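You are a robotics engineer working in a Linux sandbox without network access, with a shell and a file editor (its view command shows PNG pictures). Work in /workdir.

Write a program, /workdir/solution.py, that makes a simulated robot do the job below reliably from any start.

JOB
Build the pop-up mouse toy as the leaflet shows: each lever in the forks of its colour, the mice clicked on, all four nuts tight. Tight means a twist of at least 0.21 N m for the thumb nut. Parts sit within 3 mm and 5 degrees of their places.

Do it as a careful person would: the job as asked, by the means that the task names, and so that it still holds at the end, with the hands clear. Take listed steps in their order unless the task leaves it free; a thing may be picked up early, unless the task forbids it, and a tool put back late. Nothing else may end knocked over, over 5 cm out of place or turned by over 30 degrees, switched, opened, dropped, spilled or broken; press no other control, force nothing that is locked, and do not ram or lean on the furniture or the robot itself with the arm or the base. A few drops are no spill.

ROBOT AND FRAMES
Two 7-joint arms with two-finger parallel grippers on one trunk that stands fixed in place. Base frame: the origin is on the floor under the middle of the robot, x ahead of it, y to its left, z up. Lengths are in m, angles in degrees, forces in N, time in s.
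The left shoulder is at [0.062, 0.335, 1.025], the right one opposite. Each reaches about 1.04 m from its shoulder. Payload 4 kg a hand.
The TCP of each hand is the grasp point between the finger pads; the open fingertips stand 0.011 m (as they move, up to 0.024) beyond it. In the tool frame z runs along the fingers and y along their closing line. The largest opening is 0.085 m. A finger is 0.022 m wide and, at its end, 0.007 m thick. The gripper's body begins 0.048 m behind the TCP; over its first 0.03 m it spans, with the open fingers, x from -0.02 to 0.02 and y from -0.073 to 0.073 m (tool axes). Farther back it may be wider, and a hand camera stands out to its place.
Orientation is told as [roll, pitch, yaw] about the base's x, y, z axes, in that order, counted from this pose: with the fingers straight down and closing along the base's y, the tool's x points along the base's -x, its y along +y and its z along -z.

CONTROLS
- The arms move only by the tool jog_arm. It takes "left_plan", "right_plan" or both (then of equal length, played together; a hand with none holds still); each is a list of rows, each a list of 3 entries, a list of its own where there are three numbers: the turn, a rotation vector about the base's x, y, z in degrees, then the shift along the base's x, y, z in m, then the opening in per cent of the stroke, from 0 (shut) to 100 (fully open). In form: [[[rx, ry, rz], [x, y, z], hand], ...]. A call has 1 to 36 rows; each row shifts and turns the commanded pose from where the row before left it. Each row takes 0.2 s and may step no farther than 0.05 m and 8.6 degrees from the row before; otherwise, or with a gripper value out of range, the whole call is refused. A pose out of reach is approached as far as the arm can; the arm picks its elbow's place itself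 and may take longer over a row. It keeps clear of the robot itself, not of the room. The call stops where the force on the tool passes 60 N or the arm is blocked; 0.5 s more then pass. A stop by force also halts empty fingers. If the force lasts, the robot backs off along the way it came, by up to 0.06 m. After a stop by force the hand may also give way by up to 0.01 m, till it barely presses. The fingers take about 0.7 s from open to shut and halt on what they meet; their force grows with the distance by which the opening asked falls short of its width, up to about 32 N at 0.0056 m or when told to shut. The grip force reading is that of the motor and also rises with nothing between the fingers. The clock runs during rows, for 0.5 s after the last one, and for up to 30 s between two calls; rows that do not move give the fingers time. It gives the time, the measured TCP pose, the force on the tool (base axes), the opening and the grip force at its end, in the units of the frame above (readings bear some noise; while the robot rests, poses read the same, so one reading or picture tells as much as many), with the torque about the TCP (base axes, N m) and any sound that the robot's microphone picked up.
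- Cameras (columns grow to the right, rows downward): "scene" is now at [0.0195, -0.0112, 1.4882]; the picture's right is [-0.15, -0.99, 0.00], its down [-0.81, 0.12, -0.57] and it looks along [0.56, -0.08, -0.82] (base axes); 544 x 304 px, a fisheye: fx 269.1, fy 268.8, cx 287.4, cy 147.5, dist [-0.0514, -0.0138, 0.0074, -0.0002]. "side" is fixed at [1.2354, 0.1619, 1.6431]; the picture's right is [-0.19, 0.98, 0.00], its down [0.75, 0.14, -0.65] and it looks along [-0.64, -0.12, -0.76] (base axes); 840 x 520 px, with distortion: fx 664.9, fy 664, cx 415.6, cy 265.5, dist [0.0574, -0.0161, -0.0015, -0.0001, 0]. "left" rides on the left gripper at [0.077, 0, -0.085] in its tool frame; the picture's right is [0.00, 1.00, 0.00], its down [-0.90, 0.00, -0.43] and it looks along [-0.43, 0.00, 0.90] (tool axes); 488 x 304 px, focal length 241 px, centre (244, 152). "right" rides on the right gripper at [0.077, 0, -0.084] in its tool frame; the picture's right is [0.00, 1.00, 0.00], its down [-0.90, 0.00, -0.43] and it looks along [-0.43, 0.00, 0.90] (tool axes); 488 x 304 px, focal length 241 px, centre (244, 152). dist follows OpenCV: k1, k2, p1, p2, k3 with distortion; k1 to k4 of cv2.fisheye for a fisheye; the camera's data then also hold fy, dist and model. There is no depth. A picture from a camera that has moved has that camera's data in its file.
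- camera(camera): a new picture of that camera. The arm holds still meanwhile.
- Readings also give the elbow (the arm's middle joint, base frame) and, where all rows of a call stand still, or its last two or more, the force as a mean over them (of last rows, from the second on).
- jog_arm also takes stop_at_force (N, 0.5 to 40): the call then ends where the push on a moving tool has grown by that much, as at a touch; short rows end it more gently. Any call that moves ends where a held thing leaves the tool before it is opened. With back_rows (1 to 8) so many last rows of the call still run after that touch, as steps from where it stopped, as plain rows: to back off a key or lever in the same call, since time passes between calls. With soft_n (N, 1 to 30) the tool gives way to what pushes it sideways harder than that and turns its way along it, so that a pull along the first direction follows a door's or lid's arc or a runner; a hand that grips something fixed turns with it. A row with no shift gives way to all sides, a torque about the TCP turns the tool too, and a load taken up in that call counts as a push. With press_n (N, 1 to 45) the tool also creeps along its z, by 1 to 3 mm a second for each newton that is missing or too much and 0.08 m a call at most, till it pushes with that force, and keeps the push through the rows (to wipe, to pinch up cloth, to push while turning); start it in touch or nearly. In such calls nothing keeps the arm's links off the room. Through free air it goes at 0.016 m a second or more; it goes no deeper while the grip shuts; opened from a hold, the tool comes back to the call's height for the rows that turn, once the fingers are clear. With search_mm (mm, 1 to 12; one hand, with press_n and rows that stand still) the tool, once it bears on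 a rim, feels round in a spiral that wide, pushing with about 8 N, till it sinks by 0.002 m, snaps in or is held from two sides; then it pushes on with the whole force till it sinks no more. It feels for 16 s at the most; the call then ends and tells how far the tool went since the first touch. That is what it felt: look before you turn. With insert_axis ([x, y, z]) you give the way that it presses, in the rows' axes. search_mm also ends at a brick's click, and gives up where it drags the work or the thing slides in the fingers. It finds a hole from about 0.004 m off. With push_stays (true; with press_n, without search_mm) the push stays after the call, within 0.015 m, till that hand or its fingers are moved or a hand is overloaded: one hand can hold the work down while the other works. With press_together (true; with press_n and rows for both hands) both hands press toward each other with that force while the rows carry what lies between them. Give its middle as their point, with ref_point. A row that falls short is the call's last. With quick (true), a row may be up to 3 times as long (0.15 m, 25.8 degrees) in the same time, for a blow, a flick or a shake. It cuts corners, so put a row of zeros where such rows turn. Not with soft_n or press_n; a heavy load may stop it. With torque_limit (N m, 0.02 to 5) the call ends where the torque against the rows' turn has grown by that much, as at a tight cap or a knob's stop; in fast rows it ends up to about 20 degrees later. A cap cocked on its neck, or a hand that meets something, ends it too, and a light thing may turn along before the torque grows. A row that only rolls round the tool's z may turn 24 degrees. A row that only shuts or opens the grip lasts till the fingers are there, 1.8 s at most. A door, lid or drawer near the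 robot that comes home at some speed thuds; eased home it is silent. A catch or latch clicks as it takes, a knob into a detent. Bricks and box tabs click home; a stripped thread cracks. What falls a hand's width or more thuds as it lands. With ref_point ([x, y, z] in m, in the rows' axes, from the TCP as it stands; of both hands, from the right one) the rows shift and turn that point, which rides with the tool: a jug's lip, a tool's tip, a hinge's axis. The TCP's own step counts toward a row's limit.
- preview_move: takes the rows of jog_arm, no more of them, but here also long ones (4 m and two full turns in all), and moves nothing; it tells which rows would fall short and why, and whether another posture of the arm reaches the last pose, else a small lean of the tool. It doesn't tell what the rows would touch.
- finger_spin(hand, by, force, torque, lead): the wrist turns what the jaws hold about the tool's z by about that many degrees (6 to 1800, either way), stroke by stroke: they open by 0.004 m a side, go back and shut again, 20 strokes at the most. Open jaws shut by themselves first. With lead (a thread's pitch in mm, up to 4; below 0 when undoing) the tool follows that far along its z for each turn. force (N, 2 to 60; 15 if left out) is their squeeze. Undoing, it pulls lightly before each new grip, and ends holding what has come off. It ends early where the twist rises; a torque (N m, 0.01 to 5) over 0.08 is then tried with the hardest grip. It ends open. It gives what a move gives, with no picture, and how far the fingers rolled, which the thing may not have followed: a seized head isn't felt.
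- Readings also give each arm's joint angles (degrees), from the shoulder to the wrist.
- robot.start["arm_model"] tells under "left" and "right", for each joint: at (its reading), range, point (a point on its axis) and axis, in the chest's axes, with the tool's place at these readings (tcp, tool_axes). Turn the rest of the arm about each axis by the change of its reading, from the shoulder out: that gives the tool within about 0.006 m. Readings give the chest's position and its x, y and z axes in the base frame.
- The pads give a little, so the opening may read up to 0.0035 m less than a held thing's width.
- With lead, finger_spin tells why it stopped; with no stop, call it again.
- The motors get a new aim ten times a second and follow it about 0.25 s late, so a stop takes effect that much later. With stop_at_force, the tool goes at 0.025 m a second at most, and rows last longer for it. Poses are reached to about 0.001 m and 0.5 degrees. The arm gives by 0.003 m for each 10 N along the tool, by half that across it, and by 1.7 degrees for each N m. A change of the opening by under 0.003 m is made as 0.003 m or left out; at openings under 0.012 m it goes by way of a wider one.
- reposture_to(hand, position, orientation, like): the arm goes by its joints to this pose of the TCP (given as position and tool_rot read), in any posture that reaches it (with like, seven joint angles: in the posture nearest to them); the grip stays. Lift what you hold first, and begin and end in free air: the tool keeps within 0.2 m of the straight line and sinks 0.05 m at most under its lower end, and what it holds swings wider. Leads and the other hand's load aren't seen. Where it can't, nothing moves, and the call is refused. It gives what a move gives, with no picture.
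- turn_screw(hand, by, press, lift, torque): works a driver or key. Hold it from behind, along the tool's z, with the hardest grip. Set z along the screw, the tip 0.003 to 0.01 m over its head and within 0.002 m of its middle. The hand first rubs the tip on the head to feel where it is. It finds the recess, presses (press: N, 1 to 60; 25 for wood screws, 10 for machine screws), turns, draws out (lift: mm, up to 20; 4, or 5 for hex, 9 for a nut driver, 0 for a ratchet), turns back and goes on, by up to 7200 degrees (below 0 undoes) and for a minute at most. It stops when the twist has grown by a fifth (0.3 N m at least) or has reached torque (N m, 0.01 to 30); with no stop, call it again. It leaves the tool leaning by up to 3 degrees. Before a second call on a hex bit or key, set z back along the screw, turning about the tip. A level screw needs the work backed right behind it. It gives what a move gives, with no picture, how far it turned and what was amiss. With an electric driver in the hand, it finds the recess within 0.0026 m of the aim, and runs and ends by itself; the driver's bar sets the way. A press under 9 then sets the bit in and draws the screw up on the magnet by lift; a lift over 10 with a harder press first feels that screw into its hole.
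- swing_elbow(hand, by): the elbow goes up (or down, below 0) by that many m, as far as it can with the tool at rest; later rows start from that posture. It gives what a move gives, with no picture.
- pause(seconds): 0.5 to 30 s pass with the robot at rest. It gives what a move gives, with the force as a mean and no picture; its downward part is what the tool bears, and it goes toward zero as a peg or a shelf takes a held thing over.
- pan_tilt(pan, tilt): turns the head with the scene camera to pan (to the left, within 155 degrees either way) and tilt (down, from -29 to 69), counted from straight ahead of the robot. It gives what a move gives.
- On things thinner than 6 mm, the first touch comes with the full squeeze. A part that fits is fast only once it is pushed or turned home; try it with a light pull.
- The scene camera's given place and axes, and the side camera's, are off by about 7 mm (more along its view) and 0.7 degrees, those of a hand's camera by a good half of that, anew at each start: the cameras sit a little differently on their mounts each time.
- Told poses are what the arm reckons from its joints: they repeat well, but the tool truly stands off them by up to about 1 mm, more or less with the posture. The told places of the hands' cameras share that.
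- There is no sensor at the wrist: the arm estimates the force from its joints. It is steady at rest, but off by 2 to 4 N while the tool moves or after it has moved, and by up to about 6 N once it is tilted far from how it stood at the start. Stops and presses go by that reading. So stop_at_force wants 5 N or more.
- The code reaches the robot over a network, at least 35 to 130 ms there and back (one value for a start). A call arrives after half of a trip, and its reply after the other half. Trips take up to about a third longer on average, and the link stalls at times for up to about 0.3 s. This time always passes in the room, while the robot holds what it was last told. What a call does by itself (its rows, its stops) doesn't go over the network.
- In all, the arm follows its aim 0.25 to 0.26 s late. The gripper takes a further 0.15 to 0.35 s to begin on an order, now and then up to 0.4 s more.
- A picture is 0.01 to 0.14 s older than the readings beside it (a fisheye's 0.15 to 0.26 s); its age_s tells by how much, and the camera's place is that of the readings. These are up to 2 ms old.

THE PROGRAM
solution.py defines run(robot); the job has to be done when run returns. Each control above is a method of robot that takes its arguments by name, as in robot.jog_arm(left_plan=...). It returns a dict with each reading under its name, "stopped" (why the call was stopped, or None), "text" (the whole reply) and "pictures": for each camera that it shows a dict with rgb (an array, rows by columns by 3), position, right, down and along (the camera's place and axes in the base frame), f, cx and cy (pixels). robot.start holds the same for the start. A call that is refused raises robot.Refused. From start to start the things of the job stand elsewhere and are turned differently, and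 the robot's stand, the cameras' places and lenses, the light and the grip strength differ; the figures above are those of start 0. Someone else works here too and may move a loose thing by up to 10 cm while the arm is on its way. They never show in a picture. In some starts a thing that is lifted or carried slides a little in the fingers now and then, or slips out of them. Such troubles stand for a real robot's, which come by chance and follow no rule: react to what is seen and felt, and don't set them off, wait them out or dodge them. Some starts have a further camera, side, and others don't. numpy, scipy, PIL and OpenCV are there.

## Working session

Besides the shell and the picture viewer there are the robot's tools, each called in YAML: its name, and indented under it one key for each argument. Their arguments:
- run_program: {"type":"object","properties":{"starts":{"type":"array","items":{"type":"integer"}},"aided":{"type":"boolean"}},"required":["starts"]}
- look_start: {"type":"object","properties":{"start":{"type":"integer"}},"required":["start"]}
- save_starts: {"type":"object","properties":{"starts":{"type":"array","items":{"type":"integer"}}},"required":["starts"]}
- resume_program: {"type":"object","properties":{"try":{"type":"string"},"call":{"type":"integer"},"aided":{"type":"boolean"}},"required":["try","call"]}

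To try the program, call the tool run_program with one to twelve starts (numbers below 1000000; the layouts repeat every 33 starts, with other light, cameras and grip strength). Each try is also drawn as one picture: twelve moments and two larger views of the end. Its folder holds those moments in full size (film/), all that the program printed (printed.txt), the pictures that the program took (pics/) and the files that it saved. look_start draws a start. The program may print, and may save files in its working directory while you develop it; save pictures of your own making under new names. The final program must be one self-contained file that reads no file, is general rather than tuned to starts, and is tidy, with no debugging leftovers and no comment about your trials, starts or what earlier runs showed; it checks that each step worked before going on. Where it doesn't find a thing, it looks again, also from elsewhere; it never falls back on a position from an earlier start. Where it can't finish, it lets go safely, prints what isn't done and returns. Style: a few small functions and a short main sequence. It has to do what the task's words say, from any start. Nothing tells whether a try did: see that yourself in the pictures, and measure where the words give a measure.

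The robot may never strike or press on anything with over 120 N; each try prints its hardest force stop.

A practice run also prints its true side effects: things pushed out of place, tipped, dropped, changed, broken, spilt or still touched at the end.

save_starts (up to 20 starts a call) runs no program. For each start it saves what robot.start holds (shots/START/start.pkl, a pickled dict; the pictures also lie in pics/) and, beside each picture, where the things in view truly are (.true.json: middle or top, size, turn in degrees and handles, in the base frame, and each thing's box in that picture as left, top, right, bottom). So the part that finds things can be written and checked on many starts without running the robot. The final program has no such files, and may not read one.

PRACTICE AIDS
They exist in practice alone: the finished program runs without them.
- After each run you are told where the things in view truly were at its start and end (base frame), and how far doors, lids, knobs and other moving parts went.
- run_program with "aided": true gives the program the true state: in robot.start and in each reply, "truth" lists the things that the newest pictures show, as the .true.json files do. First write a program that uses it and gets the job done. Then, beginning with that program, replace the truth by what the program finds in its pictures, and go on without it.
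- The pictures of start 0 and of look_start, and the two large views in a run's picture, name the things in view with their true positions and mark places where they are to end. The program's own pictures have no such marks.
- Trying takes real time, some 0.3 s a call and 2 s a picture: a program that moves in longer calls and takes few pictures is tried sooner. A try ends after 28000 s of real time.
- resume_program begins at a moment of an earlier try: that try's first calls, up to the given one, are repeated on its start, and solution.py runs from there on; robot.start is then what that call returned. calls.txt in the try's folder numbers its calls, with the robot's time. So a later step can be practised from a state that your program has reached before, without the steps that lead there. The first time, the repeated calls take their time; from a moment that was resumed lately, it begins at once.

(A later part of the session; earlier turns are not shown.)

View /workdir/runs/019_start161/film.png

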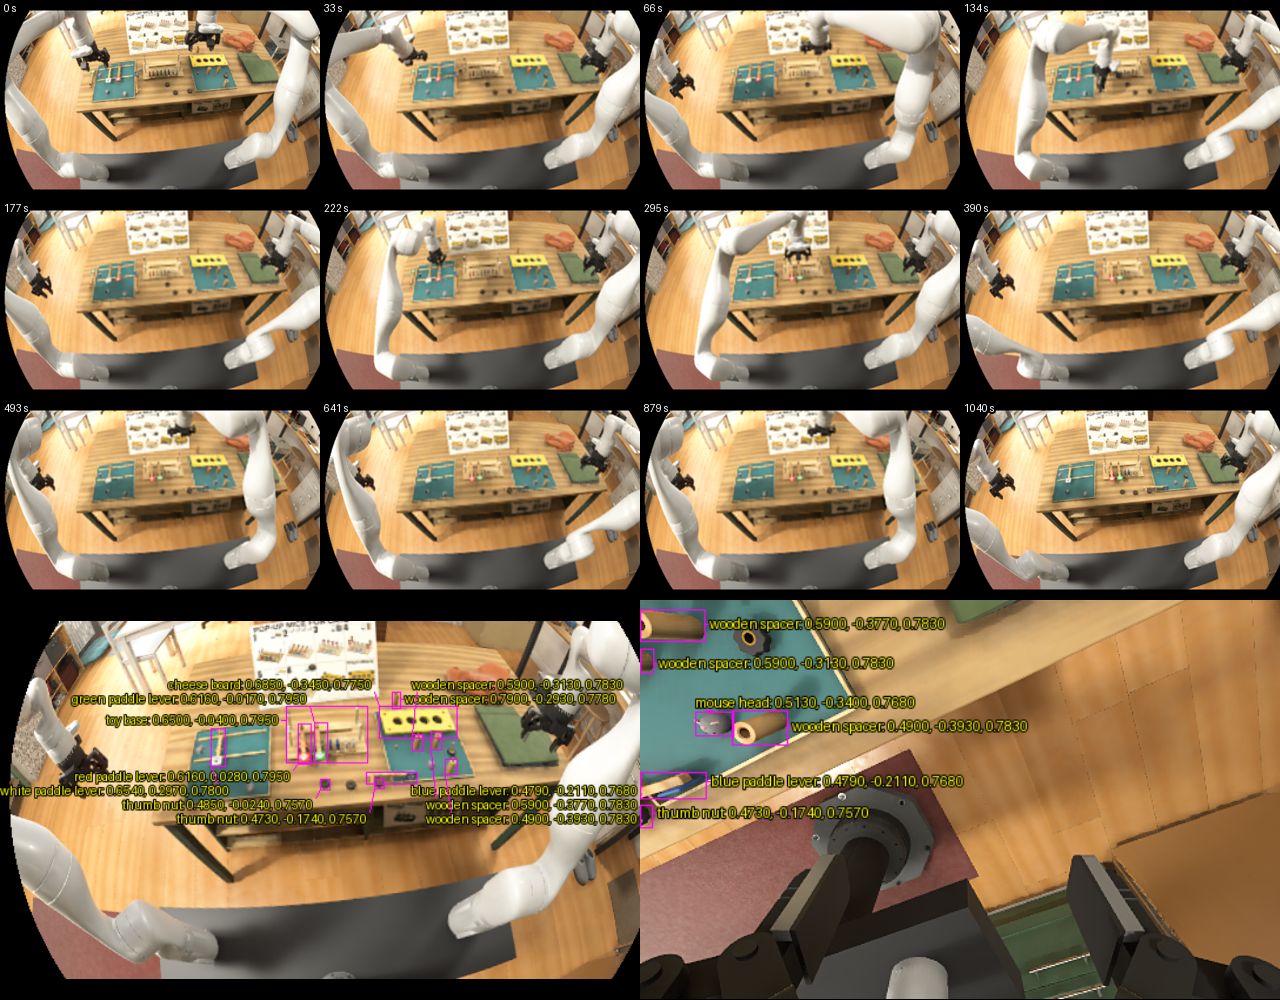

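```bash
cd /workdir && wc -l src/*.py && cat src/a_geom.py src/b_parts.py
```

```text
  171 src/a_geom.py
  211 src/b_parts.py
  165 src/c_vision.py
  180 src/d_find.py
  189 src/e_arm.py
  234 src/f_bench.py
  436 src/g_job.py
 1586 total
from collections import Counter, namedtuple
from contextlib import suppress
from functools import lru_cache
from itertools import cycle, islice, product

import cv2
import numpy as np
from scipy.spatial import ConvexHull, cKDTree
from scipy.spatial.transform import Rotation

# ---------------------------------------------------------------- geometry
MM = 0.001
UP = np.array([0.0, 0.0, 1.0])
norm = np.linalg.norm


def pose(at=(0, 0, 0), **turns):
    """A 4x4 pose; the turns x=, y=, z= (degrees) follow each other about its own axes."""
    T = np.eye(4)
    T[:3, 3] = at
    if turns:
        T[:3, :3] = Rotation.from_euler("".join(turns).upper(), [list(turns.values())], degrees=True).as_matrix()[0]
    return T


def mm(*values):
    return np.array(values, float) * MM


def inv(T):
    return np.linalg.inv(T)


def moved(T, points):
    return np.asarray(points) @ T[:3, :3].T + T[:3, 3]


def shifted(T, by):
    return pose(by) @ T


def turned(T, rotation_vector, about):
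    D = pose(about)
    D[:3, :3] = Rotation.from_rotvec(rotation_vector, degrees=True).as_matrix()
    return D @ shifted(T, -np.asarray(about))


def turn_between(A, B):
    return Rotation.from_matrix(B[:3, :3] @ A[:3, :3].T).as_rotvec(degrees=True)


def unit(v):
    return v / (norm(v, axis=-1, keepdims=True) + 1e-12)


def dot(a, b):
    return (a * b).sum(-1)


def heading(v):
    return np.degrees(np.arctan2(v[..., 1], v[..., 0]))


def wrap(degrees):
    return (degrees + 180) % 360 - 180


def angle(a, b):
    return np.degrees(np.arccos(np.clip(dot(unit(a), unit(b)), -1, 1)))


def box(xs, ys, zs):
    return np.array(list(product(xs, ys, zs)), float) * MM


def lathe(profile, at=(0, 0, 0), sides=24, **turns):
    """The points of a turned solid; the profile holds (radius, height) in mm."""
    a = np.arange(sides) * 2 * np.pi / sides
    rings = [np.c_[r * np.cos(a), r * np.sin(a), np.full(sides, z)] for r, z in profile]
    return moved(pose(mm(*at), **turns), np.vstack(rings) * MM)


def spot(radius, at, proud=0.06, **turns):
    """A painted disc or the mouth of a hole, lying in a face."""
    return lathe([(radius, -0.3), (radius, proud)], at, 16, **turns)


def ball(radius, at):
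    return lathe([(radius * np.cos(a), radius * np.sin(a)) for a in (-1.2, -0.6, 0, 0.6, 1.2)], at, 10)


class Solid:
    """A union of convex hulls."""

    def __init__(self, *pieces):
        self.hulls = [ConvexHull(points) for points in pieces]
        planes = [np.unique(h.equations.round(7), axis=0) for h in self.hulls]
        self.planes = np.vstack(planes)
        self.first = np.cumsum([0] + [len(p) for p in planes[:-1]])
        self.corners = np.vstack(pieces)
        self.middle = (self.corners.min(0) + self.corners.max(0)) / 2
        self.radius = norm(self.corners - self.middle, axis=1).max()

    def distance(self, points):
        """Roughly how far the points lie outside."""
        d = points @ self.planes[:, :3].T + self.planes[:, 3]
        return np.maximum.reduceat(d, self.first, axis=1).min(1)

    def hides(self, eye, points, margin=0.3 * MM):
        """Whether the solid lies between the eye and each point."""
        length = norm(points - eye, axis=1, keepdims=True)
        rays = (points - eye) / length
        hidden = norm(np.cross(rays, self.middle - eye), axis=1) < self.radius
        rate = (rays[hidden] @ self.planes[:, :3].T + 1e-9).astype(np.float32)
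        t = -(self.planes[:, :3] @ eye + self.planes[:, 3]).astype(np.float32) / rate
        enter = np.maximum.reduceat(np.where(rate < 0, t, 0), self.first, axis=1)
        leave = np.minimum.reduceat(np.where(rate > 0, t, 9), self.first, axis=1)
        hidden[hidden] = (np.minimum(leave, length[hidden] - margin) - enter > 0.1 * MM).any(1)
        return hidden


class Shape(Solid):
    """Coloured convex pieces, with points along their edges and on their faces."""

    def __init__(self, *pieces, pitch=1.5 * MM):
        super().__init__(*(points for _, points in pieces))
        rows = [row for hull in self.hulls for row in self.edge_points(hull, pitch)]
        point, along, n1, n2 = map(np.array, zip(*rows))
        bend = (n1 * n2).sum(1, keepdims=True)
        bare = np.ones(len(point), bool)
        for a, b in ((n1, n2), (n2, n1)):
            bare &= self.distance(point + 3e-5 * (a - unit(b - bend * a))) > 0
        self.point, self.along, self.n1, self.n2 = (a[bare] for a in (point, along, n1, n2))
        self.sharp = bend[bare, 0] < 0.75
        rows = [(c, *row) for (c, _), hull in zip(pieces, self.hulls) for row in self.face_points(hull, 2 * pitch)]
        colour, skin, normal = map(np.array, zip(*rows))
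        bare = self.distance(skin + 3e-5 * normal) > 0
        self.colour, self.skin, self.normal = colour[bare], skin[bare], normal[bare]
        self.cloud = np.vstack([self.skin, self.point[self.sharp]])

    @staticmethod
    def edge_points(hull, pitch):
        for i, k in product(range(len(hull.simplices)), range(3)):
            j = hull.neighbors[i, k]
            n1, n2 = hull.equations[i, :3], hull.equations[j, :3]
            if j > i and n1 @ n2 < 0.9999:
                a, b = hull.points[np.delete(hull.simplices[i], k)]
                count = int(np.ceil(norm(b - a) / pitch - 0.3))
                for t in (np.arange(count) + 0.5) / max(count, 1):
                    yield a + t * (b - a), unit(b - a), n1, n2

    @staticmethod
    def face_points(hull, pitch):
        a, b, c = hull.points[hull.simplices].transpose(1, 0, 2)
        area = np.cumsum(norm(np.cross(b - a, c - a), axis=1))
        count = max(int(hull.area / pitch ** 2), 24)
        k = np.searchsorted(area, (np.arange(count) + 0.5) / count * area[-1])
        weights = np.random.default_rng(0).dirichlet((1, 1, 1), count)
        return zip(np.einsum("nk,nkd->nd", weights, hull.points[hull.simplices[k]]), hull.equations[k, :3])

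    def edges(self, eye):
        """The indices of the edge points seen from the eye."""
        sight = unit(eye - self.point)
        f1, f2 = (sight * self.n1).sum(1), (sight * self.n2).sum(1)
        seen = np.flatnonzero(((f1 > 0) != (f2 > 0)) | (self.sharp & (f1 > 0)))
        return seen[~self.hides(eye, self.point[seen])]

    def faces(self, eye):
        """The indices of the face points seen from the eye."""
        seen = np.flatnonzero((unit(eye - self.skin) * self.normal).sum(1) > 0.3)
        return seen[~self.hides(eye, self.skin[seen])]


# ---------------------------------------------------------------- the things, in mm
TABLE = 0.750
ROWS = {"red": 69, "green": 23, "blue": -23, "white": -69}
STUDS = list(product((50, -18), (104, -104)))


def base_pieces():
    pieces = [("wood", box((-68.7, 68.7), (-119.7, 119.7), (0, 14))), ("wood", box((16, 28), (-84, 84), (14, 29))),
              ("wood", box((-68, -62), (-84, 84), (14, 22.5)))]
    pieces += [("", lathe([(4, 14), (4, 89), (3, 90)], (u, v, 0), 16)) for u, v in STUDS]
    horn = [(11, 31), (11, 43.2), (6.9, 43.2), (3.4, 38), (3.4, 31)]
    for (colour, row), side in product(ROWS.items(), (-1, 1)):
        faces = (row + 7.2 * side, row + 14 * side)
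        pieces.append((colour, box((-54, -32), faces, (14, 31))))
        pieces += [(colour, np.array([mm(-43 + end * u, v, z) for v in faces for u, z in horn])) for end in (-1, 1)]
    return pieces


def lever_shape(colour):
    paw = "dark" if colour == "white" else "white"
    toes = [(paw, spot(2.75, (u, side * v, 9))) for side in (-1, 1) for u, v in ((-46.1, 9.15), (-40.5, 3.45))]
    return Shape(("wood", box((-62, 80), (-6, 6), (-5, 5))), (colour, box((-62, -32), (-17, 17), (5, 9))),
                 ("wood", lathe([(3, -13), (3, 13)], sides=12, x=90)), ("wood", lathe([(6, 5), (6, 17)], (65, 0, 0))),
                 ("wood", lathe([(3.5, 17), (3.5, 25), (2.3, 27)], (65, 0, 0), 16)),
                 (paw, spot(5.8, (-51.7, 0, 9))), *toes, pitch=2 * MM)


MOUSE_BODY = ("grey", lathe([(11, 0), (11, 10), (10.4, 14), (8.5, 18), (5.6, 22), (2.3, 25)]))


def mouse_shape():
    pieces = [MOUSE_BODY, ("pink", ball(2.1, (0, 0, 25.4))), ("", spot(5.3, (0, 0, 0), x=180))]
    for side in (-1, 1):
        pieces += [("pink", lathe([(4.4, -0.85), (4.4, 0.85)], (3.7, side * 7.1, 18.2), 12, z=-14 * side, y=90)),
                   ("", ball(1.3, (-6.6, side * 3.6, 18.5)))]
    return Shape(*pieces, pitch=1.2 * MM)


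def spacer_shape():
    return Shape(("wood", lathe([(10, -28), (10, 28)])), ("dark", spot(5, (0, 0, 28))),
                 ("dark", spot(5, (0, 0, -28), x=180)))


def board_pieces(*at):
    pieces = [("yellow", box((-48, 48), (-120, 120), (0, 8)))] + [("", spot(4.65, (u - 16, v, 8))) for u, v in STUDS]
    pieces += [("", lathe([(17.85, 7.7), (17.85, 8.06)], (0, v, 0), 40)) for v in ROWS.values()]
    return [(colour, points + mm(*at)) for colour, points in pieces]


def nut_shape():
    lobes = [("dark", lathe([(3.5, -7.5), (3.5, 7.5)], moved(pose(z=a), [11, 0, 0]), 12)) for a in range(0, 360, 45)]
    ends = [piece for z, x in ((7.5, 0), (-7.5, 180)) for piece in
            (("brass", spot(6.2, (0, 0, z), x=x)), ("dark", spot(4, (0, 0, z), 0.12, x=x)))]
    return Shape(("dark", lathe([(12.5, -7.5), (12.5, 7.5)], sides=16)), *lobes, *ends, pitch=1.2 * MM)


def tray_shape(*fittings):
    rims = [box((s * 141, s * 145), (-135, 135), (0, 13)) for s in (-1, 1)]
    rims += [box((-145, 145), (s * 131, s * 135), (0, 13)) for s in (-1, 1)]
    return Shape(("teal", box((-142, 142), (-132, 132), (0, 5))), *[("wood", p) for p in (*rims, *fittings)], pitch=4 * MM)


def fingertip(gap):
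    """How far the fingertips stand beyond the TCP at this opening (mm)."""
    return np.interp(gap, (0, 25, 40, 60, 85), (24, 24, 22.5, 19, 11))


@lru_cache(None)
def finger_solid(gap):
    g, tip = gap / 2, fingertip(gap)
    pad = np.vstack([box((-7.5, 7.5), (g, g + 7), [tip]), box((-11, 11), (g, g + 7.5), (tip - 38, tip - 4))])
    back = np.vstack([box((-8, 8), (g + 1, g + 13), (tip - 38, tip - 16)), box((-8, 8), [g + 7.5], [tip - 9])])
    links = np.vstack([box((-20, 20), (g - 4, g + 20), [tip - 39]), box((-20, 20), (min(g, 20), max(g + 32, 62)), (tip - 52, -75))])
    return Solid(*[piece * [1, side, 1] for piece in (pad, back, links) for side in (-1, 1)])


@lru_cache(None)
def hand_solid(gap):
    return Solid(*[hull.points for hull in finger_solid(gap).hulls], box((-31, 31), (-43, 43), (-100, -48)),
                 lathe([(40, -100), (48, -330)], sides=12), box((30, 99), (-15, 15), (-117, -78)),
                 box((-58, -30), (-18, 18), (-126, -79)), box((20, 75), (-48, 48), (-200, -140)))


def hand(at, yaw, lean=0):
    """The tool pointing down; at yaw 180 its camera is on the far side, and a lean lifts the camera."""
    return pose(at, z=yaw, y=180 + lean)


Hold = namedtuple("Hold", "pose width rough")


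def grips(width, places, yaws, leans=(0,), depth=4, rise=0.1, rough=0, **side):
    """Holds whose fingertips go so deep past a place in the part (mm). A rough one serves only to move the part on the table."""
    return [Hold(pose(mm(*place), **side) @ hand(mm(0, 0, rise * abs(lean)), yaw, lean) @ pose(mm(0, 0, depth - fingertip(width))), width, rough)
            for place, yaw, lean in product(places, yaws, leans)]


def crosswise(width, places):
    """Holds from above on a round part that lies on its side."""
    return [hold for roll in range(-21, 22, 7)
            for hold in grips(width, places, (0, 180), LEANS, 7 - abs(roll) / 5, rise=0.07, rough=1 + abs(roll) / 5, z=roll, y=-90)]


def circle(step, end=360, start=0, **turns):
    return [pose(z=a, **turns) for a in np.arange(start, end, step)]


class Kind:
    """A sort of thing: its look and the room it takes, how it rests as a rule and after a fall, look-alike poses, and its holds."""

    def __init__(self, name, shape, rests, tumbles=(), twins=(), lift=0.0, tilt=0.2, sketch=None, room=None, holds=()):
        self.name, self.shape, self.sketch, self.room, self.tilt = name, shape, sketch or shape, room or shape, tilt
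        self.holds, self.tools = holds, np.array([hold.pose for hold in holds])
        self.twins = [pose(shape.middle) @ T @ pose(-shape.middle) for T in twins]
        self.rests = [self.resting(T, (0, 0, TABLE + lift * MM)) for T in rests]
        self.spills = [self.resting(T, (0, 0, TABLE + z * MM)) for T in (*rests, *tumbles) for z in (3, 14, 30, 50, 78) if lift]

    def resting(self, T, place):
        """The pose with the attitude of T in which the thing rests on this place."""
        return shifted(T, place - np.r_[moved(T, self.shape.middle)[:2], moved(T, self.sketch.corners)[:, 2].min()])


LEANS, STEEP, AROUND = range(-40, 41, 10), range(-50, 51, 10), range(0, 360, 15)
BASE = Kind("base", Shape(*base_pieces(), pitch=2.5 * MM), circle(4),
            holds=grips(28, [(-43, 23, 35), (-43, -23, 35)], (0, 180), range(-20, 21, 10), rise=0))
TOY = Kind("base with the board", Shape(*base_pieces(), *board_pieces(16, 0, 70), pitch=2.5 * MM), circle(4))
LEVER_HOLDS = (grips(12, [(u, 0, 1) for u in (30, 40, 50, 58, 65)], (0, 180), LEANS, rise=0.11)
               + grips(12, [(65, 0, 11)], AROUND, LEANS, rough=1)
               + [hold for width, roll in ((10, 90), (12, 180), (10, -90))
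                  for hold in grips(width, [(22, 0, 0), (38, 0, 0)], (0, 180), (-20, 0, 20), rough=1, x=roll)])
LEVERS = [Kind(f"{colour} lever", lever_shape(colour), circle(6), circle(6, y=5, x=85) + circle(6, y=5, x=-85) + circle(6, y=-8, x=180),
               twins=[pose(x=a) for a in range(-60, 61, 20)], lift=10, tilt=6, holds=LEVER_HOLDS) for colour in ROWS]
STANDING, ON_FLANK, ON_NOSE = [pose()], circle(20, y=97), circle(20, y=127)
MOUSE = Kind("mouse", mouse_shape(), STANDING + ON_FLANK, ON_NOSE, circle(24), lift=2.5, tilt=5, sketch=Shape(MOUSE_BODY),
             holds=grips(22, [(0, 0, 6.5)], np.arange(0, 360, 22.5), STEEP, rise=0.09) + crosswise(22, [(0, 0, 10)]))
SPACER = Kind("spacer", spacer_shape(), [pose()] + circle(10, 180, y=90), lift=2.5, tilt=1,
              holds=grips(20, [(0, 0, 10)], range(0, 360, 30), STEEP, rise=0) + crosswise(20, [(0, 0, z) for z in (-15, 0, 15)]))
BOARD = Kind("board", Shape(*board_pieces(0, 0, 0), pitch=2.5 * MM), circle(4, 180), lift=21, tilt=0.5,
             holds=grips(33, [(u, v, 5) for u in (-31.5, 31.5) for v in (-23, 23)], (90, 270)))
NUT = Kind("nut", nut_shape(), [pose()], circle(20, 180, y=90), twins=circle(11.25, 45), lift=2.5, tilt=6,
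           holds=grips(29, [(0, 0, 0)], AROUND, LEANS, rise=0.05) + grips(29, [(0, 0, 0)], AROUND, STEEP, rough=1)
           + grips(29, [(0, 0, 0)], AROUND, LEANS, depth=1, rough=2.5) + grips(29, [(0, 0, 0)], AROUND, depth=-2.8, rough=4))
RACK = Kind("lever tray", tray_shape(*[box((u - 4, u + 4), (-120, 120), (5, 14)) for u in (10, 100)]), circle(3, 31, -30))
PEGS = [lathe([(3, 5), (3, 21)], (-20, v, 0), 8) for v in (-96, -32, 32, 96)]
TRAY = Kind("spacer tray", tray_shape(*PEGS), circle(3, 31, -30),
            room=tray_shape(*PEGS, *[box((35, 115), (v - 4, v + 4), (5, 21)) for v in (-45, 45)]))
LEAFLET = Kind("leaflet", Shape(("white", moved(pose(y=30), box((0, 1), (-214, 214), (1, 9)))), pitch=6 * MM), circle(2, 31, -30),
               room=Shape(("", np.vstack([box((0, 320), (-226, 226), [0]), box([160], (-226, 226), [277])])), pitch=6 * MM))
STUD_TIP = Shape(("", lathe([(4, 78), (4, 89), (3, 90)])), pitch=0.6 * MM)


class Thing:
    def __init__(self, kind, T, score=0.0):
        self.kind, self.shape, self.pose, self.score = kind, kind.room, T, score
        self.fast = False  # clicked on or screwed tight

    @property
    def middle(self):
        return moved(self.pose, self.shape.middle)

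    @property
    def tilt(self):
        return angle(self.pose[:3, 2], UP)

    @property
    def cloud(self):
        return moved(self.pose, self.shape.cloud)

    def distance(self, points):
        return self.shape.distance(moved(inv(self.pose), np.atleast_2d(points)))


class FingerOutline:
    """Edges of the open fingers that the hand's own camera sees, in the tool frame."""
    LINES = [[9.91, -49.02, 7.09, 9.96, -43.93, 6.92], [7.36, -42.54, 10.19, -5.19, -42.54, 10.22],
             [-11.36, -42.55, 6.45, -11.46, -42.54, -25.34], [11.06, -43.16, 4.17, 11.19, -43.06, -25.89],
             [11.06, -48.11, 5.33, 11.06, -48.35, -24.02], [10.97, -48.32, -27.69, 10.86, -44.66, -27.51],
             [11.61, -49.8, 0.05, 11.86, -55.3, -4.99], [7.56, -54.24, -12.83, 7.03, -54.72, -24.96],
             [25.71, -34.86, -33.13, 25.13, -34.06, -29.96], [13.15, -43.37, -30.69, 13.13, -43.45, -34.27],
             [19.74, -38.04, -30.86, 18.11, -41.43, -31.22], [11.52, -68.22, -34.57, 10.48, -70.75, -33.17]]

    def __init__(self):
        ends = np.reshape(self.LINES, (-1, 2, 3)) * MM
        a, b = np.vstack([ends, ends * [1, -1, 1]]).transpose(1, 0, 2)
        self.point = np.linspace(a, b, 7).reshape(-1, 3)
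        self.along = np.tile(unit(b - a), (7, 1))

    def edges(self, eye):
        return np.arange(len(self.point))


class Seat:
    """Where a part belongs on the base. It meets the seat at the height entry and is in below bite (mm); lean limits the hand."""

    def __init__(self, name, kind, place, entry, bite, lean, turns=360, on=None):
        self.name, self.kind, self.pose, self.entry, self.bite = name, kind, pose(mm(*place)), entry * MM, bite * MM
        self.lean, self.turns, self.on = lean, circle(turns), on
        self.hover = self.entry + (0.025 if kind is NUT else 0.012)  # from where the camera sees part and seat at once


CORNERS = dict(zip(("rear left", "rear right", "front left", "front right"), STUDS))
FORKS = [Seat(kind.name, kind, (-43, v, 34), 14, 8, 31) for kind, v in zip(LEVERS, ROWS.values())]
STEPS = [FORKS,
         [Seat(f"mouse on the {fork.name}", MOUSE, (22, v, 51), 10, 9, 21, on=fork) for fork, v in zip(FORKS, ROWS.values())],
         [Seat(f"{corner} spacer", SPACER, (u, v, 42), 76, 72, 21, 15) for corner, (u, v) in CORNERS.items()],
         [Seat("cheese board", BOARD, (16, 0, 70), 20, 14, 3, 180)],
         [Seat(f"{corner} nut", NUT, (u, v, 85.5), 13, 9, 3, 15) for corner, (u, v) in CORNERS.items()]]
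LID = STEPS[3][0]
SEATS = [seat for step in STEPS for seat in step]
```

```bash
cd /workdir && cat src/c_vision.py
```

```text
# ---------------------------------------------------------------- seeing
# Hue (degrees), saturation and brightness of each colour.
COLOURS = {"red": ((-15, 17), (0.4, 2), (0.25, 2)), "green": ((84, 140), (0.25, 2), (0.2, 2)),
           "blue": ((198, 240), (0.28, 2), (0.25, 2)), "white": (None, (-1, 0.17), (0.66, 2)),
           "grey": (None, (-1, 0.2), (0.3, 0.93)), "dark": (None, (-1, 2), (-1, 0.45)),
           "pink": ((-45, 16), (0.12, 0.5), (0.4, 2)), "wood": ((22, 62), (0.2, 0.66), (0.4, 2)),
           "yellow": ((43, 70), (0.2, 2), (0.5, 2)), "teal": ((150, 195), (0.13, 0.55), (0.2, 2)),
           "brass": ((20, 65), (0.15, 2), (0.35, 2))}


def ramp(value, limits, width):
    return np.clip(np.minimum(value - limits[0], limits[1] - value) / width + 0.5, 0, 1)


def sample(image, pixels):
    if not pixels.size:
        return np.zeros(pixels.shape[:-1] + image.shape[2:])
    flat = pixels.reshape(-1, pixels.shape[-2], 2).astype(np.float32)
    return cv2.remap(image, flat, None, cv2.INTER_LINEAR).reshape(pixels.shape[:-1] + image.shape[2:])


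def camera_frame(picture):
    T = pose(picture["position"])
    T[:3, :3] = Rotation.from_matrix(np.array([picture[k] for k in ("right", "down", "along")]).T).as_matrix()
    return T


class View:
    """A picture of a hand's camera: its colours, its edges, and the pixels that the hand leaves free."""

    def __init__(self, picture, frame, gains=(1, 1, 1), tool=None, gap=None):
        self.rgb = picture["rgb"].astype(np.float32)
        self.shade = 0.5 if frame[2, 3] < TABLE + 0.3 else 1  # a hand close by takes light away
        self.frame, self.eye = frame, frame[:3, 3]
        self.f, self.centre = picture["f"], np.array([picture["cx"], picture["cy"]]) - 0.5
        fine = cv2.GaussianBlur(cv2.resize(self.rgb, None, fx=2, fy=2, interpolation=cv2.INTER_CUBIC), (0, 0), 1)
        gx, gy = cv2.Sobel(fine, -1, 1, 0) / 4, cv2.Sobel(fine, -1, 0, 1) / 4
        self.tensor = np.dstack([(gx * gx).mean(2), (gx * gy).mean(2), (gy * gy).mean(2)])
        balanced = np.minimum(cv2.GaussianBlur(self.rgb, (0, 0), 0.6) * gains / 255, min(gains))
        self.hsv = cv2.cvtColor(balanced.astype(np.float32), cv2.COLOR_RGB2HSV)
        self.maps = {}
        self.inside = np.pad(np.ones(np.subtract(self.rgb.shape[:2], 4), np.float32), 2)
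        self.free, self.tool, self.fingers = self.inside.copy(), tool, tool is not None and finger_solid(gap)
        for hull in self.fingers.hulls if self.fingers else ():
            cv2.fillConvexPoly(self.free, cv2.convexHull(self.project(moved(tool, hull.points)).round().astype(np.int32)), 0)
        self.free = cv2.erode(self.free, np.ones((3, 3)))

    def project(self, points):
        local = (points - self.eye) @ self.frame[:3, :3]
        return local[..., :2] / np.maximum(local[..., 2:], 0.01) * self.f + self.centre

    def sees(self, points):
        return sample(self.free, self.project(np.atleast_2d(points))) > 0.5

    def colour(self, name):
        if name not in self.maps:
            hue, saturation, (dim, bright) = COLOURS[name]
            h, s, v = cv2.split(self.hsv)
            self.maps[name] = ramp(s, saturation, 0.08) * ramp(v, (dim * self.shade, bright), 0.15)
            if hue:
                self.maps[name] *= ramp(wrap(h - np.mean(hue)) + np.mean(hue), hue, 6).astype(np.float32)
        return self.maps[name]

    def lines(self):
        """The directions of the edges, in the table's axes, as three pictures."""
        if "lines" not in self.maps:
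            xx, xy, yy = cv2.split(cv2.resize(self.tensor, None, fx=0.5, fy=0.5, interpolation=cv2.INTER_AREA))
            (a, b), (c, d) = unit(self.frame[:2, :2]).tolist()
            parts = (a * a * xx + 2 * a * b * xy + b * b * yy, a * c * xx + (a * d + b * c) * xy + b * d * yy,
                     c * c * xx + 2 * c * d * xy + d * d * yy)
            self.maps["lines"] = [cv2.GaussianBlur(part / (xx + yy + 40), (0, 0), 0.6) for part in parts]
        return self.maps["lines"]

    def strength(self, pixels, normals):
        """How strong an edge lies across each normal."""
        xx, xy, yy = np.moveaxis(sample(self.tensor, pixels * 2 + 0.5), -1, 0)
        nx, ny = normals[..., 0], normals[..., 1]
        across = xx * nx * nx + 2 * xy * nx * ny + yy * ny * ny
        return np.sqrt(np.maximum(across - 1.5 * (xx + yy - across), 0))

    def nearest_edges(self, pixels, normals, reach):
        """The way along each normal to the likeliest edge, and the trust in it."""
        steps = np.arange(-reach - 1, reach + 1.01, 0.25)
        g = self.strength(pixels[:, None] + steps[:, None] * normals[:, None], normals[:, None])
        mid = g[:, 1:-1]
        merit = (mid > g[:, :-2]) * (mid >= g[:, 2:]) * mid / (mid + 10) * np.exp(-0.85 * (steps[1:-1] / reach) ** 2)
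        k = merit.argmax(1)
        a, b, c = (g[np.arange(len(g)), k + i] for i in range(3))
        way = steps[k + 1] + 0.25 * np.clip(0.5 * (a - c) / (a - 2 * b + c - 1e-6), -1, 1)
        return way, (merit.max(1) > 0) * b ** 2 / (b ** 2 + 36)

    def bare(self, points, others):
        """Which points neither the fingers nor other things hide."""
        def hidden(solid, T, among):
            return solid.hides(moved(inv(T), self.eye), moved(inv(T), points[among]))

        bare = (sample(self.inside, self.project(points)) > 0.5) & (points[:, 2] > TABLE + 0.5 * MM)
        doubt = bare & ~self.sees(points)
        if self.fingers and doubt.any():
            bare[doubt] = ~hidden(self.fingers, self.tool, doubt)
        for thing in others:
            bare[bare] = ~hidden(thing.shape, thing.pose, bare)
        return bare

    def outline(self, shape, T, others=()):
        """The edge points of a shape that show in this view, with their normals in the picture."""
        k = shape.edges(moved(inv(T), self.eye))
        k = k[self.bare(moved(T, shape.point[k]), others)]
        points = moved(T, shape.point[k])
        tangent = unit(self.project(points + 1e-4 * shape.along[k] @ T[:3, :3].T) - self.project(points))
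        return points, tangent[:, ::-1] * [1, -1]


def fit(shape, T, views, spread, others=(), reaches=(4, 2.5, 1.5, 1.2), about=None, axes=np.eye(3)):
    """Slides a shape onto the edges in the views; spread is the trust in T (mm and degrees, by axis)."""
    about = moved(T, shape.middle) if about is None else about
    scale = np.kron(np.diag([MM, np.pi / 180]), axes) * np.array(spread, float)
    start, x = T, np.zeros(6)
    for reach in reaches:
        rows, ways, trusts = [], [], []
        for view in views:
            points, normals = view.outline(shape, T, others)
            pixels = view.project(points)
            way, trust = view.nearest_edges(pixels, normals, reach)
            depth = (points - view.eye) @ view.frame[:3, 2]
            pull = np.c_[normals * view.f, -((pixels - view.centre) * normals).sum(1)] @ view.frame[:3, :3].T / depth[:, None]
            rows.append(np.c_[pull, np.cross(points - about - scale[:3] @ x, pull)] @ scale)
            ways.append(way)
            trusts.append(trust)
        J, way, trust = map(np.concatenate, (rows, ways, trusts))
        step = np.zeros(6)
        for _ in range(4):
            w = trust / (1 + ((way - J @ step) / (0.35 * reach)) ** 2)
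            step = np.linalg.solve((J.T * w) @ J + np.eye(6), (J.T * w) @ way - x)
        x += step
        T = shifted(turned(start, np.degrees(scale[3:] @ x), about), scale[:3] @ x)
    return T


def calibrate(pictures, tools):
    """How the camera truly sits against its told place, and its white balance, both from the open fingers."""
    mounts = [inv(tool) @ camera_frame(p) for p, tool in zip(pictures, tools)]
    mount = pose(np.mean(mounts, 0)[:3, 3])
    mount[:3, :3] = Rotation.from_matrix(np.mean(mounts, 0)[:3, :3]).as_matrix()
    dim = np.median([np.sqrt(np.minimum(p["rgb"].max(2), 130) / 130) * 255 for p in pictures], 0)
    view = View(dict(pictures[0], rgb=np.dstack([dim] * 3)), tools[0] @ mount)
    fingers = FingerOutline()
    points, normals = view.outline(fingers, tools[0])

    def clearness(points):
        g = view.strength(view.project(points), normals)
        return (g / (g + 15)).mean(-1)

    shifts = box(*[np.arange(-reach, reach, 0.8) for reach in (11, 11, 19)]) @ view.frame[:3, :3].T
    likeliest = shifts[np.argsort(-np.concatenate([clearness(points + part[:, None]) for part in np.array_split(shifts, 8)]))[:30]]
    fits = [fit(fingers, shifted(tools[0], shift), [view], (9, 9, 9, 0.8, 0.8, 0.8), reaches=(3, 2, 1.5, 1.5), about=view.eye) for shift in likeliest]
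    T = max(fits, key=lambda T: clearness(moved(T @ inv(tools[0]), points)))
    flanks = view.project(moved(T, box([11], (-45.5, 45.5), range(-22, 0, 2))))
    grey = np.median([sample(p["rgb"].astype(np.float32), flanks) for p in pictures], (0, 1))
    return inv(mount) @ inv(T) @ view.frame @ BIAS, np.array([1.04, 1.01, 0.95]) * grey.mean() / grey


BIAS = pose(mm(0, -1.3, -0.5))
```

```bash
cd /workdir && cat src/d_find.py
```

```text
# ---------------------------------------------------------------- finding
SURE = 0.48  # the likeness from which a thing counts as seen


def screens(things, shape, T, views):
    """The things that may hide a part of this shape in the views."""
    sights = np.vstack([np.linspace(moved(T, shape.middle), view.eye, 20) for view in views])
    return [t for t in things if t.kind not in (RACK, TRAY, LEAFLET) and t.distance(sights).min() < shape.radius + 0.01]


def facing(views, point, count=4):
    """The nearest views that show a point."""
    return sorted((v for v in views if v.sees(point)[0]), key=lambda v: norm(v.eye - point))[:count]


def likeness(shape, T, views, others=(), nudges=np.eye(4)[None]):
    """How well edges and colours bear out a shape at T, for each small nudge of it (0 to 1)."""
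    def pixels(points):
        return view.project(np.einsum("nij,pj->npi", nudges[:, :3, :3], points, optimize=True) + nudges[:, None, :3, 3])

    edges, colours = [], {}
    for view in views:
        points, normals = view.outline(shape, T, others)
        every = len(points) // 400 + 1
        g = view.strength(pixels(points[::every]), normals[::every])
        edges.append(g / (g + 7))
        k = shape.faces(moved(inv(T), view.eye))
        k = k[view.bare(moved(T, shape.skin[k]), others)]
        for name in set(shape.colour[k]) - {""}:
            points = moved(T, shape.skin[k][shape.colour[k] == name])
            colours.setdefault(name, []).append(sample(view.colour(name), pixels(points[::len(points) // 100 + 1])))
    if not colours:
        return np.zeros(len(nudges))
    colours = [np.hstack(c) for c in colours.values()]
    weights = [c.shape[1] ** 0.5 for c in colours]
    edges = np.hstack(edges)
    return 0.6 * edges.sum(1) / (edges.shape[1] + 5) + 0.4 * np.average([c.mean(1) for c in colours], 0, weights)


def shake(shape, T, views, spread, others=(), scales=(1, 0.6, 0.3), count=150):
    """The best of many poses around T, and its likeness."""
    dice = np.random.default_rng(0)
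    for scale in scales:
        x = dice.normal(size=(count, 6)) * spread * scale
        x[0] = 0
        about = moved(T, shape.middle)
        nudges = np.tile(np.eye(4), (count, 1, 1))
        nudges[:, :3, :3] = Rotation.from_rotvec(x[:, 3:], degrees=True).as_matrix()
        nudges[:, :3, 3] = about + x[:, :3] * MM - nudges[:, :3, :3] @ about
        scores = likeness(shape, T, views, others, nudges)
        T = nudges[scores.argmax()] @ T
    return scores.max(), T


def best(scored, count):
    return [T for _, T in sorted(scored, key=lambda pair: -pair[0])[:count]]


def settle(kind, guesses, views, others=(), play=3.0, lift=None, tilt=None):
    """The thing that the views show near one of the guessed poses; play, lift (mm) and tilt say how far off it may be."""
    shape, tilt = kind.shape, tilt or kind.tilt
    spread = np.array([play, play, lift or min(tilt + 0.7, 3), tilt, tilt, min(np.degrees(3 * MM / shape.radius), 8)])
    guesses = best([shake(shape, T, views, spread, others) for T in guesses], 3)
    if kind.twins:
        guesses = best([shake(shape, T @ twin, views, spread, others, (0.3,), 40) for T in guesses for twin in kind.twins], 4)
        guesses = [shake(shape, T, views, spread, others, (0.6, 0.3))[1] for T in guesses]
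    fits = [fit(shape, T, views, 2 * spread, others, (*wide, 2.5, 1.5, 1.5, 1.2)) for T in guesses for wide in ((), (6, 4))]
    return max((Thing(kind, T, likeness(shape, T, views, others)[0]) for T in fits), key=lambda thing: thing.score)


class Map:
    """The views laid over each other on level planes above the table."""
    LEVEL = 6 * MM

    def __init__(self, views, low, high, mirages=()):
        self.views, self.low, self.high, self.layers = views, np.array(low), np.array(high), {}
        self.mirages = mirages

    def layer(self, name, level, cell):
        """A colour's share in each cell, or with name 0 to 2 a part of the tensor of the edges."""
        if (name, level, cell) not in self.layers:
            if cell > 2:
                fine = self.layer(name, level, 2)
                layer = cv2.resize(fine, None, fx=2 / cell, fy=2 / cell, interpolation=cv2.INTER_AREA)
            else:
                total, count = np.zeros((2, *((self.high - self.low) / (2 * MM)).astype(int)), np.float32)
                for view in self.views:
                    to_table = np.array([[0, 2 * MM, self.low[0] + MM], [2 * MM, 0, self.low[1] + MM], [0, 0, TABLE + level * self.LEVEL]])
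                    lens = np.array([[view.f, 0, view.centre[0]], [0, view.f, view.centre[1]], [0, 0, 1]])
                    H = lens @ view.frame[:3, :3].T @ (to_table - np.outer(view.eye, [0, 0, 1]))
                    free, image = (cv2.warpPerspective(a, H, total.shape[::-1], flags=cv2.INTER_LINEAR | cv2.WARP_INVERSE_MAP)
                                   for a in (view.free, view.colour(name) if name in COLOURS else view.lines()[name]))
                    total += free * image
                    count += free
                layer = total / (count + 0.3)
            self.layers[name, level, cell] = layer
        return self.layers[name, level, cell]

    @staticmethod
    def marks(shape, T):
        """The traits by which a resting shape shows from above, each a list of (layer, place, weight)."""
        eye = moved(inv(T), UP * 99)
        k = shape.faces(eye)
        skin, names = moved(T, shape.skin[k]), shape.colour[k]
        traits = {}
        for name in set(names) - {""}:
            points = skin[names == name][::(names == name).sum() // 25 + 1]
            traits[name] = [(name, p, 1 / len(points)) for p in points]
        k = shape.edges(eye)
        points, along = moved(T, shape.point[k]), unit(shape.along[k] @ T[:3, :3].T)
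        lengthwise = np.abs(along @ T[:3, 1]) < 0.7
        for way in (True, False):
            chosen = np.flatnonzero(lengthwise == way)[::(lengthwise == way).sum() // 24 + 1]
            traits[way] = [(i, p, w / len(chosen)) for p, (x, y, _) in zip(points[chosen], along[chosen])
                           for i, w in enumerate((y * y - 0.3, -2 * x * y, x * x - 0.3))]
        halo = (points + np.multiply.outer((-7 * MM, 7 * MM), np.cross(along, UP))).reshape(-1, 3)
        gap, nearest = cKDTree(skin[:, :2]).query(halo[:, :2])
        for name in set(names) & {"dark", "grey", "yellow", *ROWS}:
            out = halo[(gap > 5 * MM) & (names[nearest] == name)]
            out = out[::len(out) // 16 + 1]
            traits[name] += [(name, p, -0.8 / len(out)) for p in out]
        return list(traits.values())

    def response(self, trait, cell):
        total = np.zeros_like(self.layer(0, 1, cell))
        for name, p, weight in trait:
            layer = self.layer(name, round((p[2] - TABLE) / self.LEVEL), cell)
            i, j = np.round(p[:2] / (cell * MM)).astype(int)
            rows, columns = (slice(max(-d, 0), max(n - max(d, 0), 0)) for d, n in zip((i, j), total.shape))
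            total[rows, columns] += np.float32(weight) * layer[rows.start + i:rows.stop + i, columns.start + j:columns.stop + j]
        return np.log(np.maximum(total, 0) + 0.04)

    def hints(self, kind, rests):
        """Sets of poses at which a thing of this kind may be, the likeliest first."""
        cell = 2 if kind.shape.radius < 0.05 else 4
        scores = np.array([np.mean([self.response(t, cell) for t in self.marks(kind.sketch, T)], 0) for T in rests], np.float16)
        top = np.exp(scores.max(0).astype(np.float32))
        for _ in range(40):
            i, j = np.unravel_index(top.argmax(), top.shape)
            at = np.r_[self.low + (np.array([i, j]) + 0.5) * cell * MM, 0]
            yield [shifted(rests[k], at) for k in np.argsort(-scores[:, i, j])[:19 if kind is MOUSE else 3 if rests is kind.rests else 10]]
            cv2.circle(top, (int(j), int(i)), int(18 / cell), 0, -1)

    def examine(self, kind, guesses, known, **play):
        """The thing near the guesses; it scores less where a close look was in vain, and nothing if it is another lever."""
        views = facing(self.views, moved(guesses[0], kind.shape.middle))
        if not views:
            return Thing(kind, guesses[0])
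        thing = settle(kind, guesses, views, screens(known, kind.shape, guesses[0], views), **play)
        thing.score -= 0.02 * bool(play) + 0.06 * sum(norm(thing.middle - place) < 0.02 for place in self.mirages)
        if kind in LEVERS and kind is not max(LEVERS, key=lambda other: likeness(other.shape, thing.pose, views)[0]):
            thing.score = 0
        return thing

    def find(self, kind, count, known, earlier=()):
        """Up to count things of a kind that are not among the known ones; if in doubt, also tumbled or on top of others."""
        def taken(T, among):
            core = moved(T, kind.shape.hulls[0].points.mean(0))
            return any(other.distance(core)[0] < 1.5 * MM for other in among)

        found, things = [self.examine(kind, [T], known) for T in earlier], []
        for rests, spare, play in ((kind.rests, 3 if count > 1 else 1, {}), (kind.spills, 4, dict(lift=5, tilt=6))):
            clear = [thing for thing in things if thing.score > (0.52 if kind is MOUSE else 0.62)]
            if rests and len(clear) < count:
                hints = (guesses for guesses in self.hints(kind, rests) if not taken(guesses[0], known + clear))
                found += [self.examine(kind, guesses, known, **play) for guesses in islice(hints, count - len(clear) + spare)]
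                things = []
                for thing in sorted(found, key=lambda thing: -thing.score):
                    if thing.score > SURE and not taken(thing.pose, known + things):
                        things.append(thing)
        return things[:count]

    def clutter(self, known):
        """Points over whatever else lies on the table."""
        other = 1 - np.maximum(self.layer("wood", 2, 4), self.layer("teal", 2, 4)) > 0.75
        cells = np.argwhere(cv2.morphologyEx(other.astype(np.uint8), cv2.MORPH_OPEN, np.ones((12, 12))))
        points = np.c_[self.low + (cells + 0.5) * 4 * MM, np.full(len(cells), TABLE + 0.03)]
        return points[cKDTree(np.vstack([t.cloud[:, :2] for t in known])).query(points[:, :2])[0] > 0.012]
```

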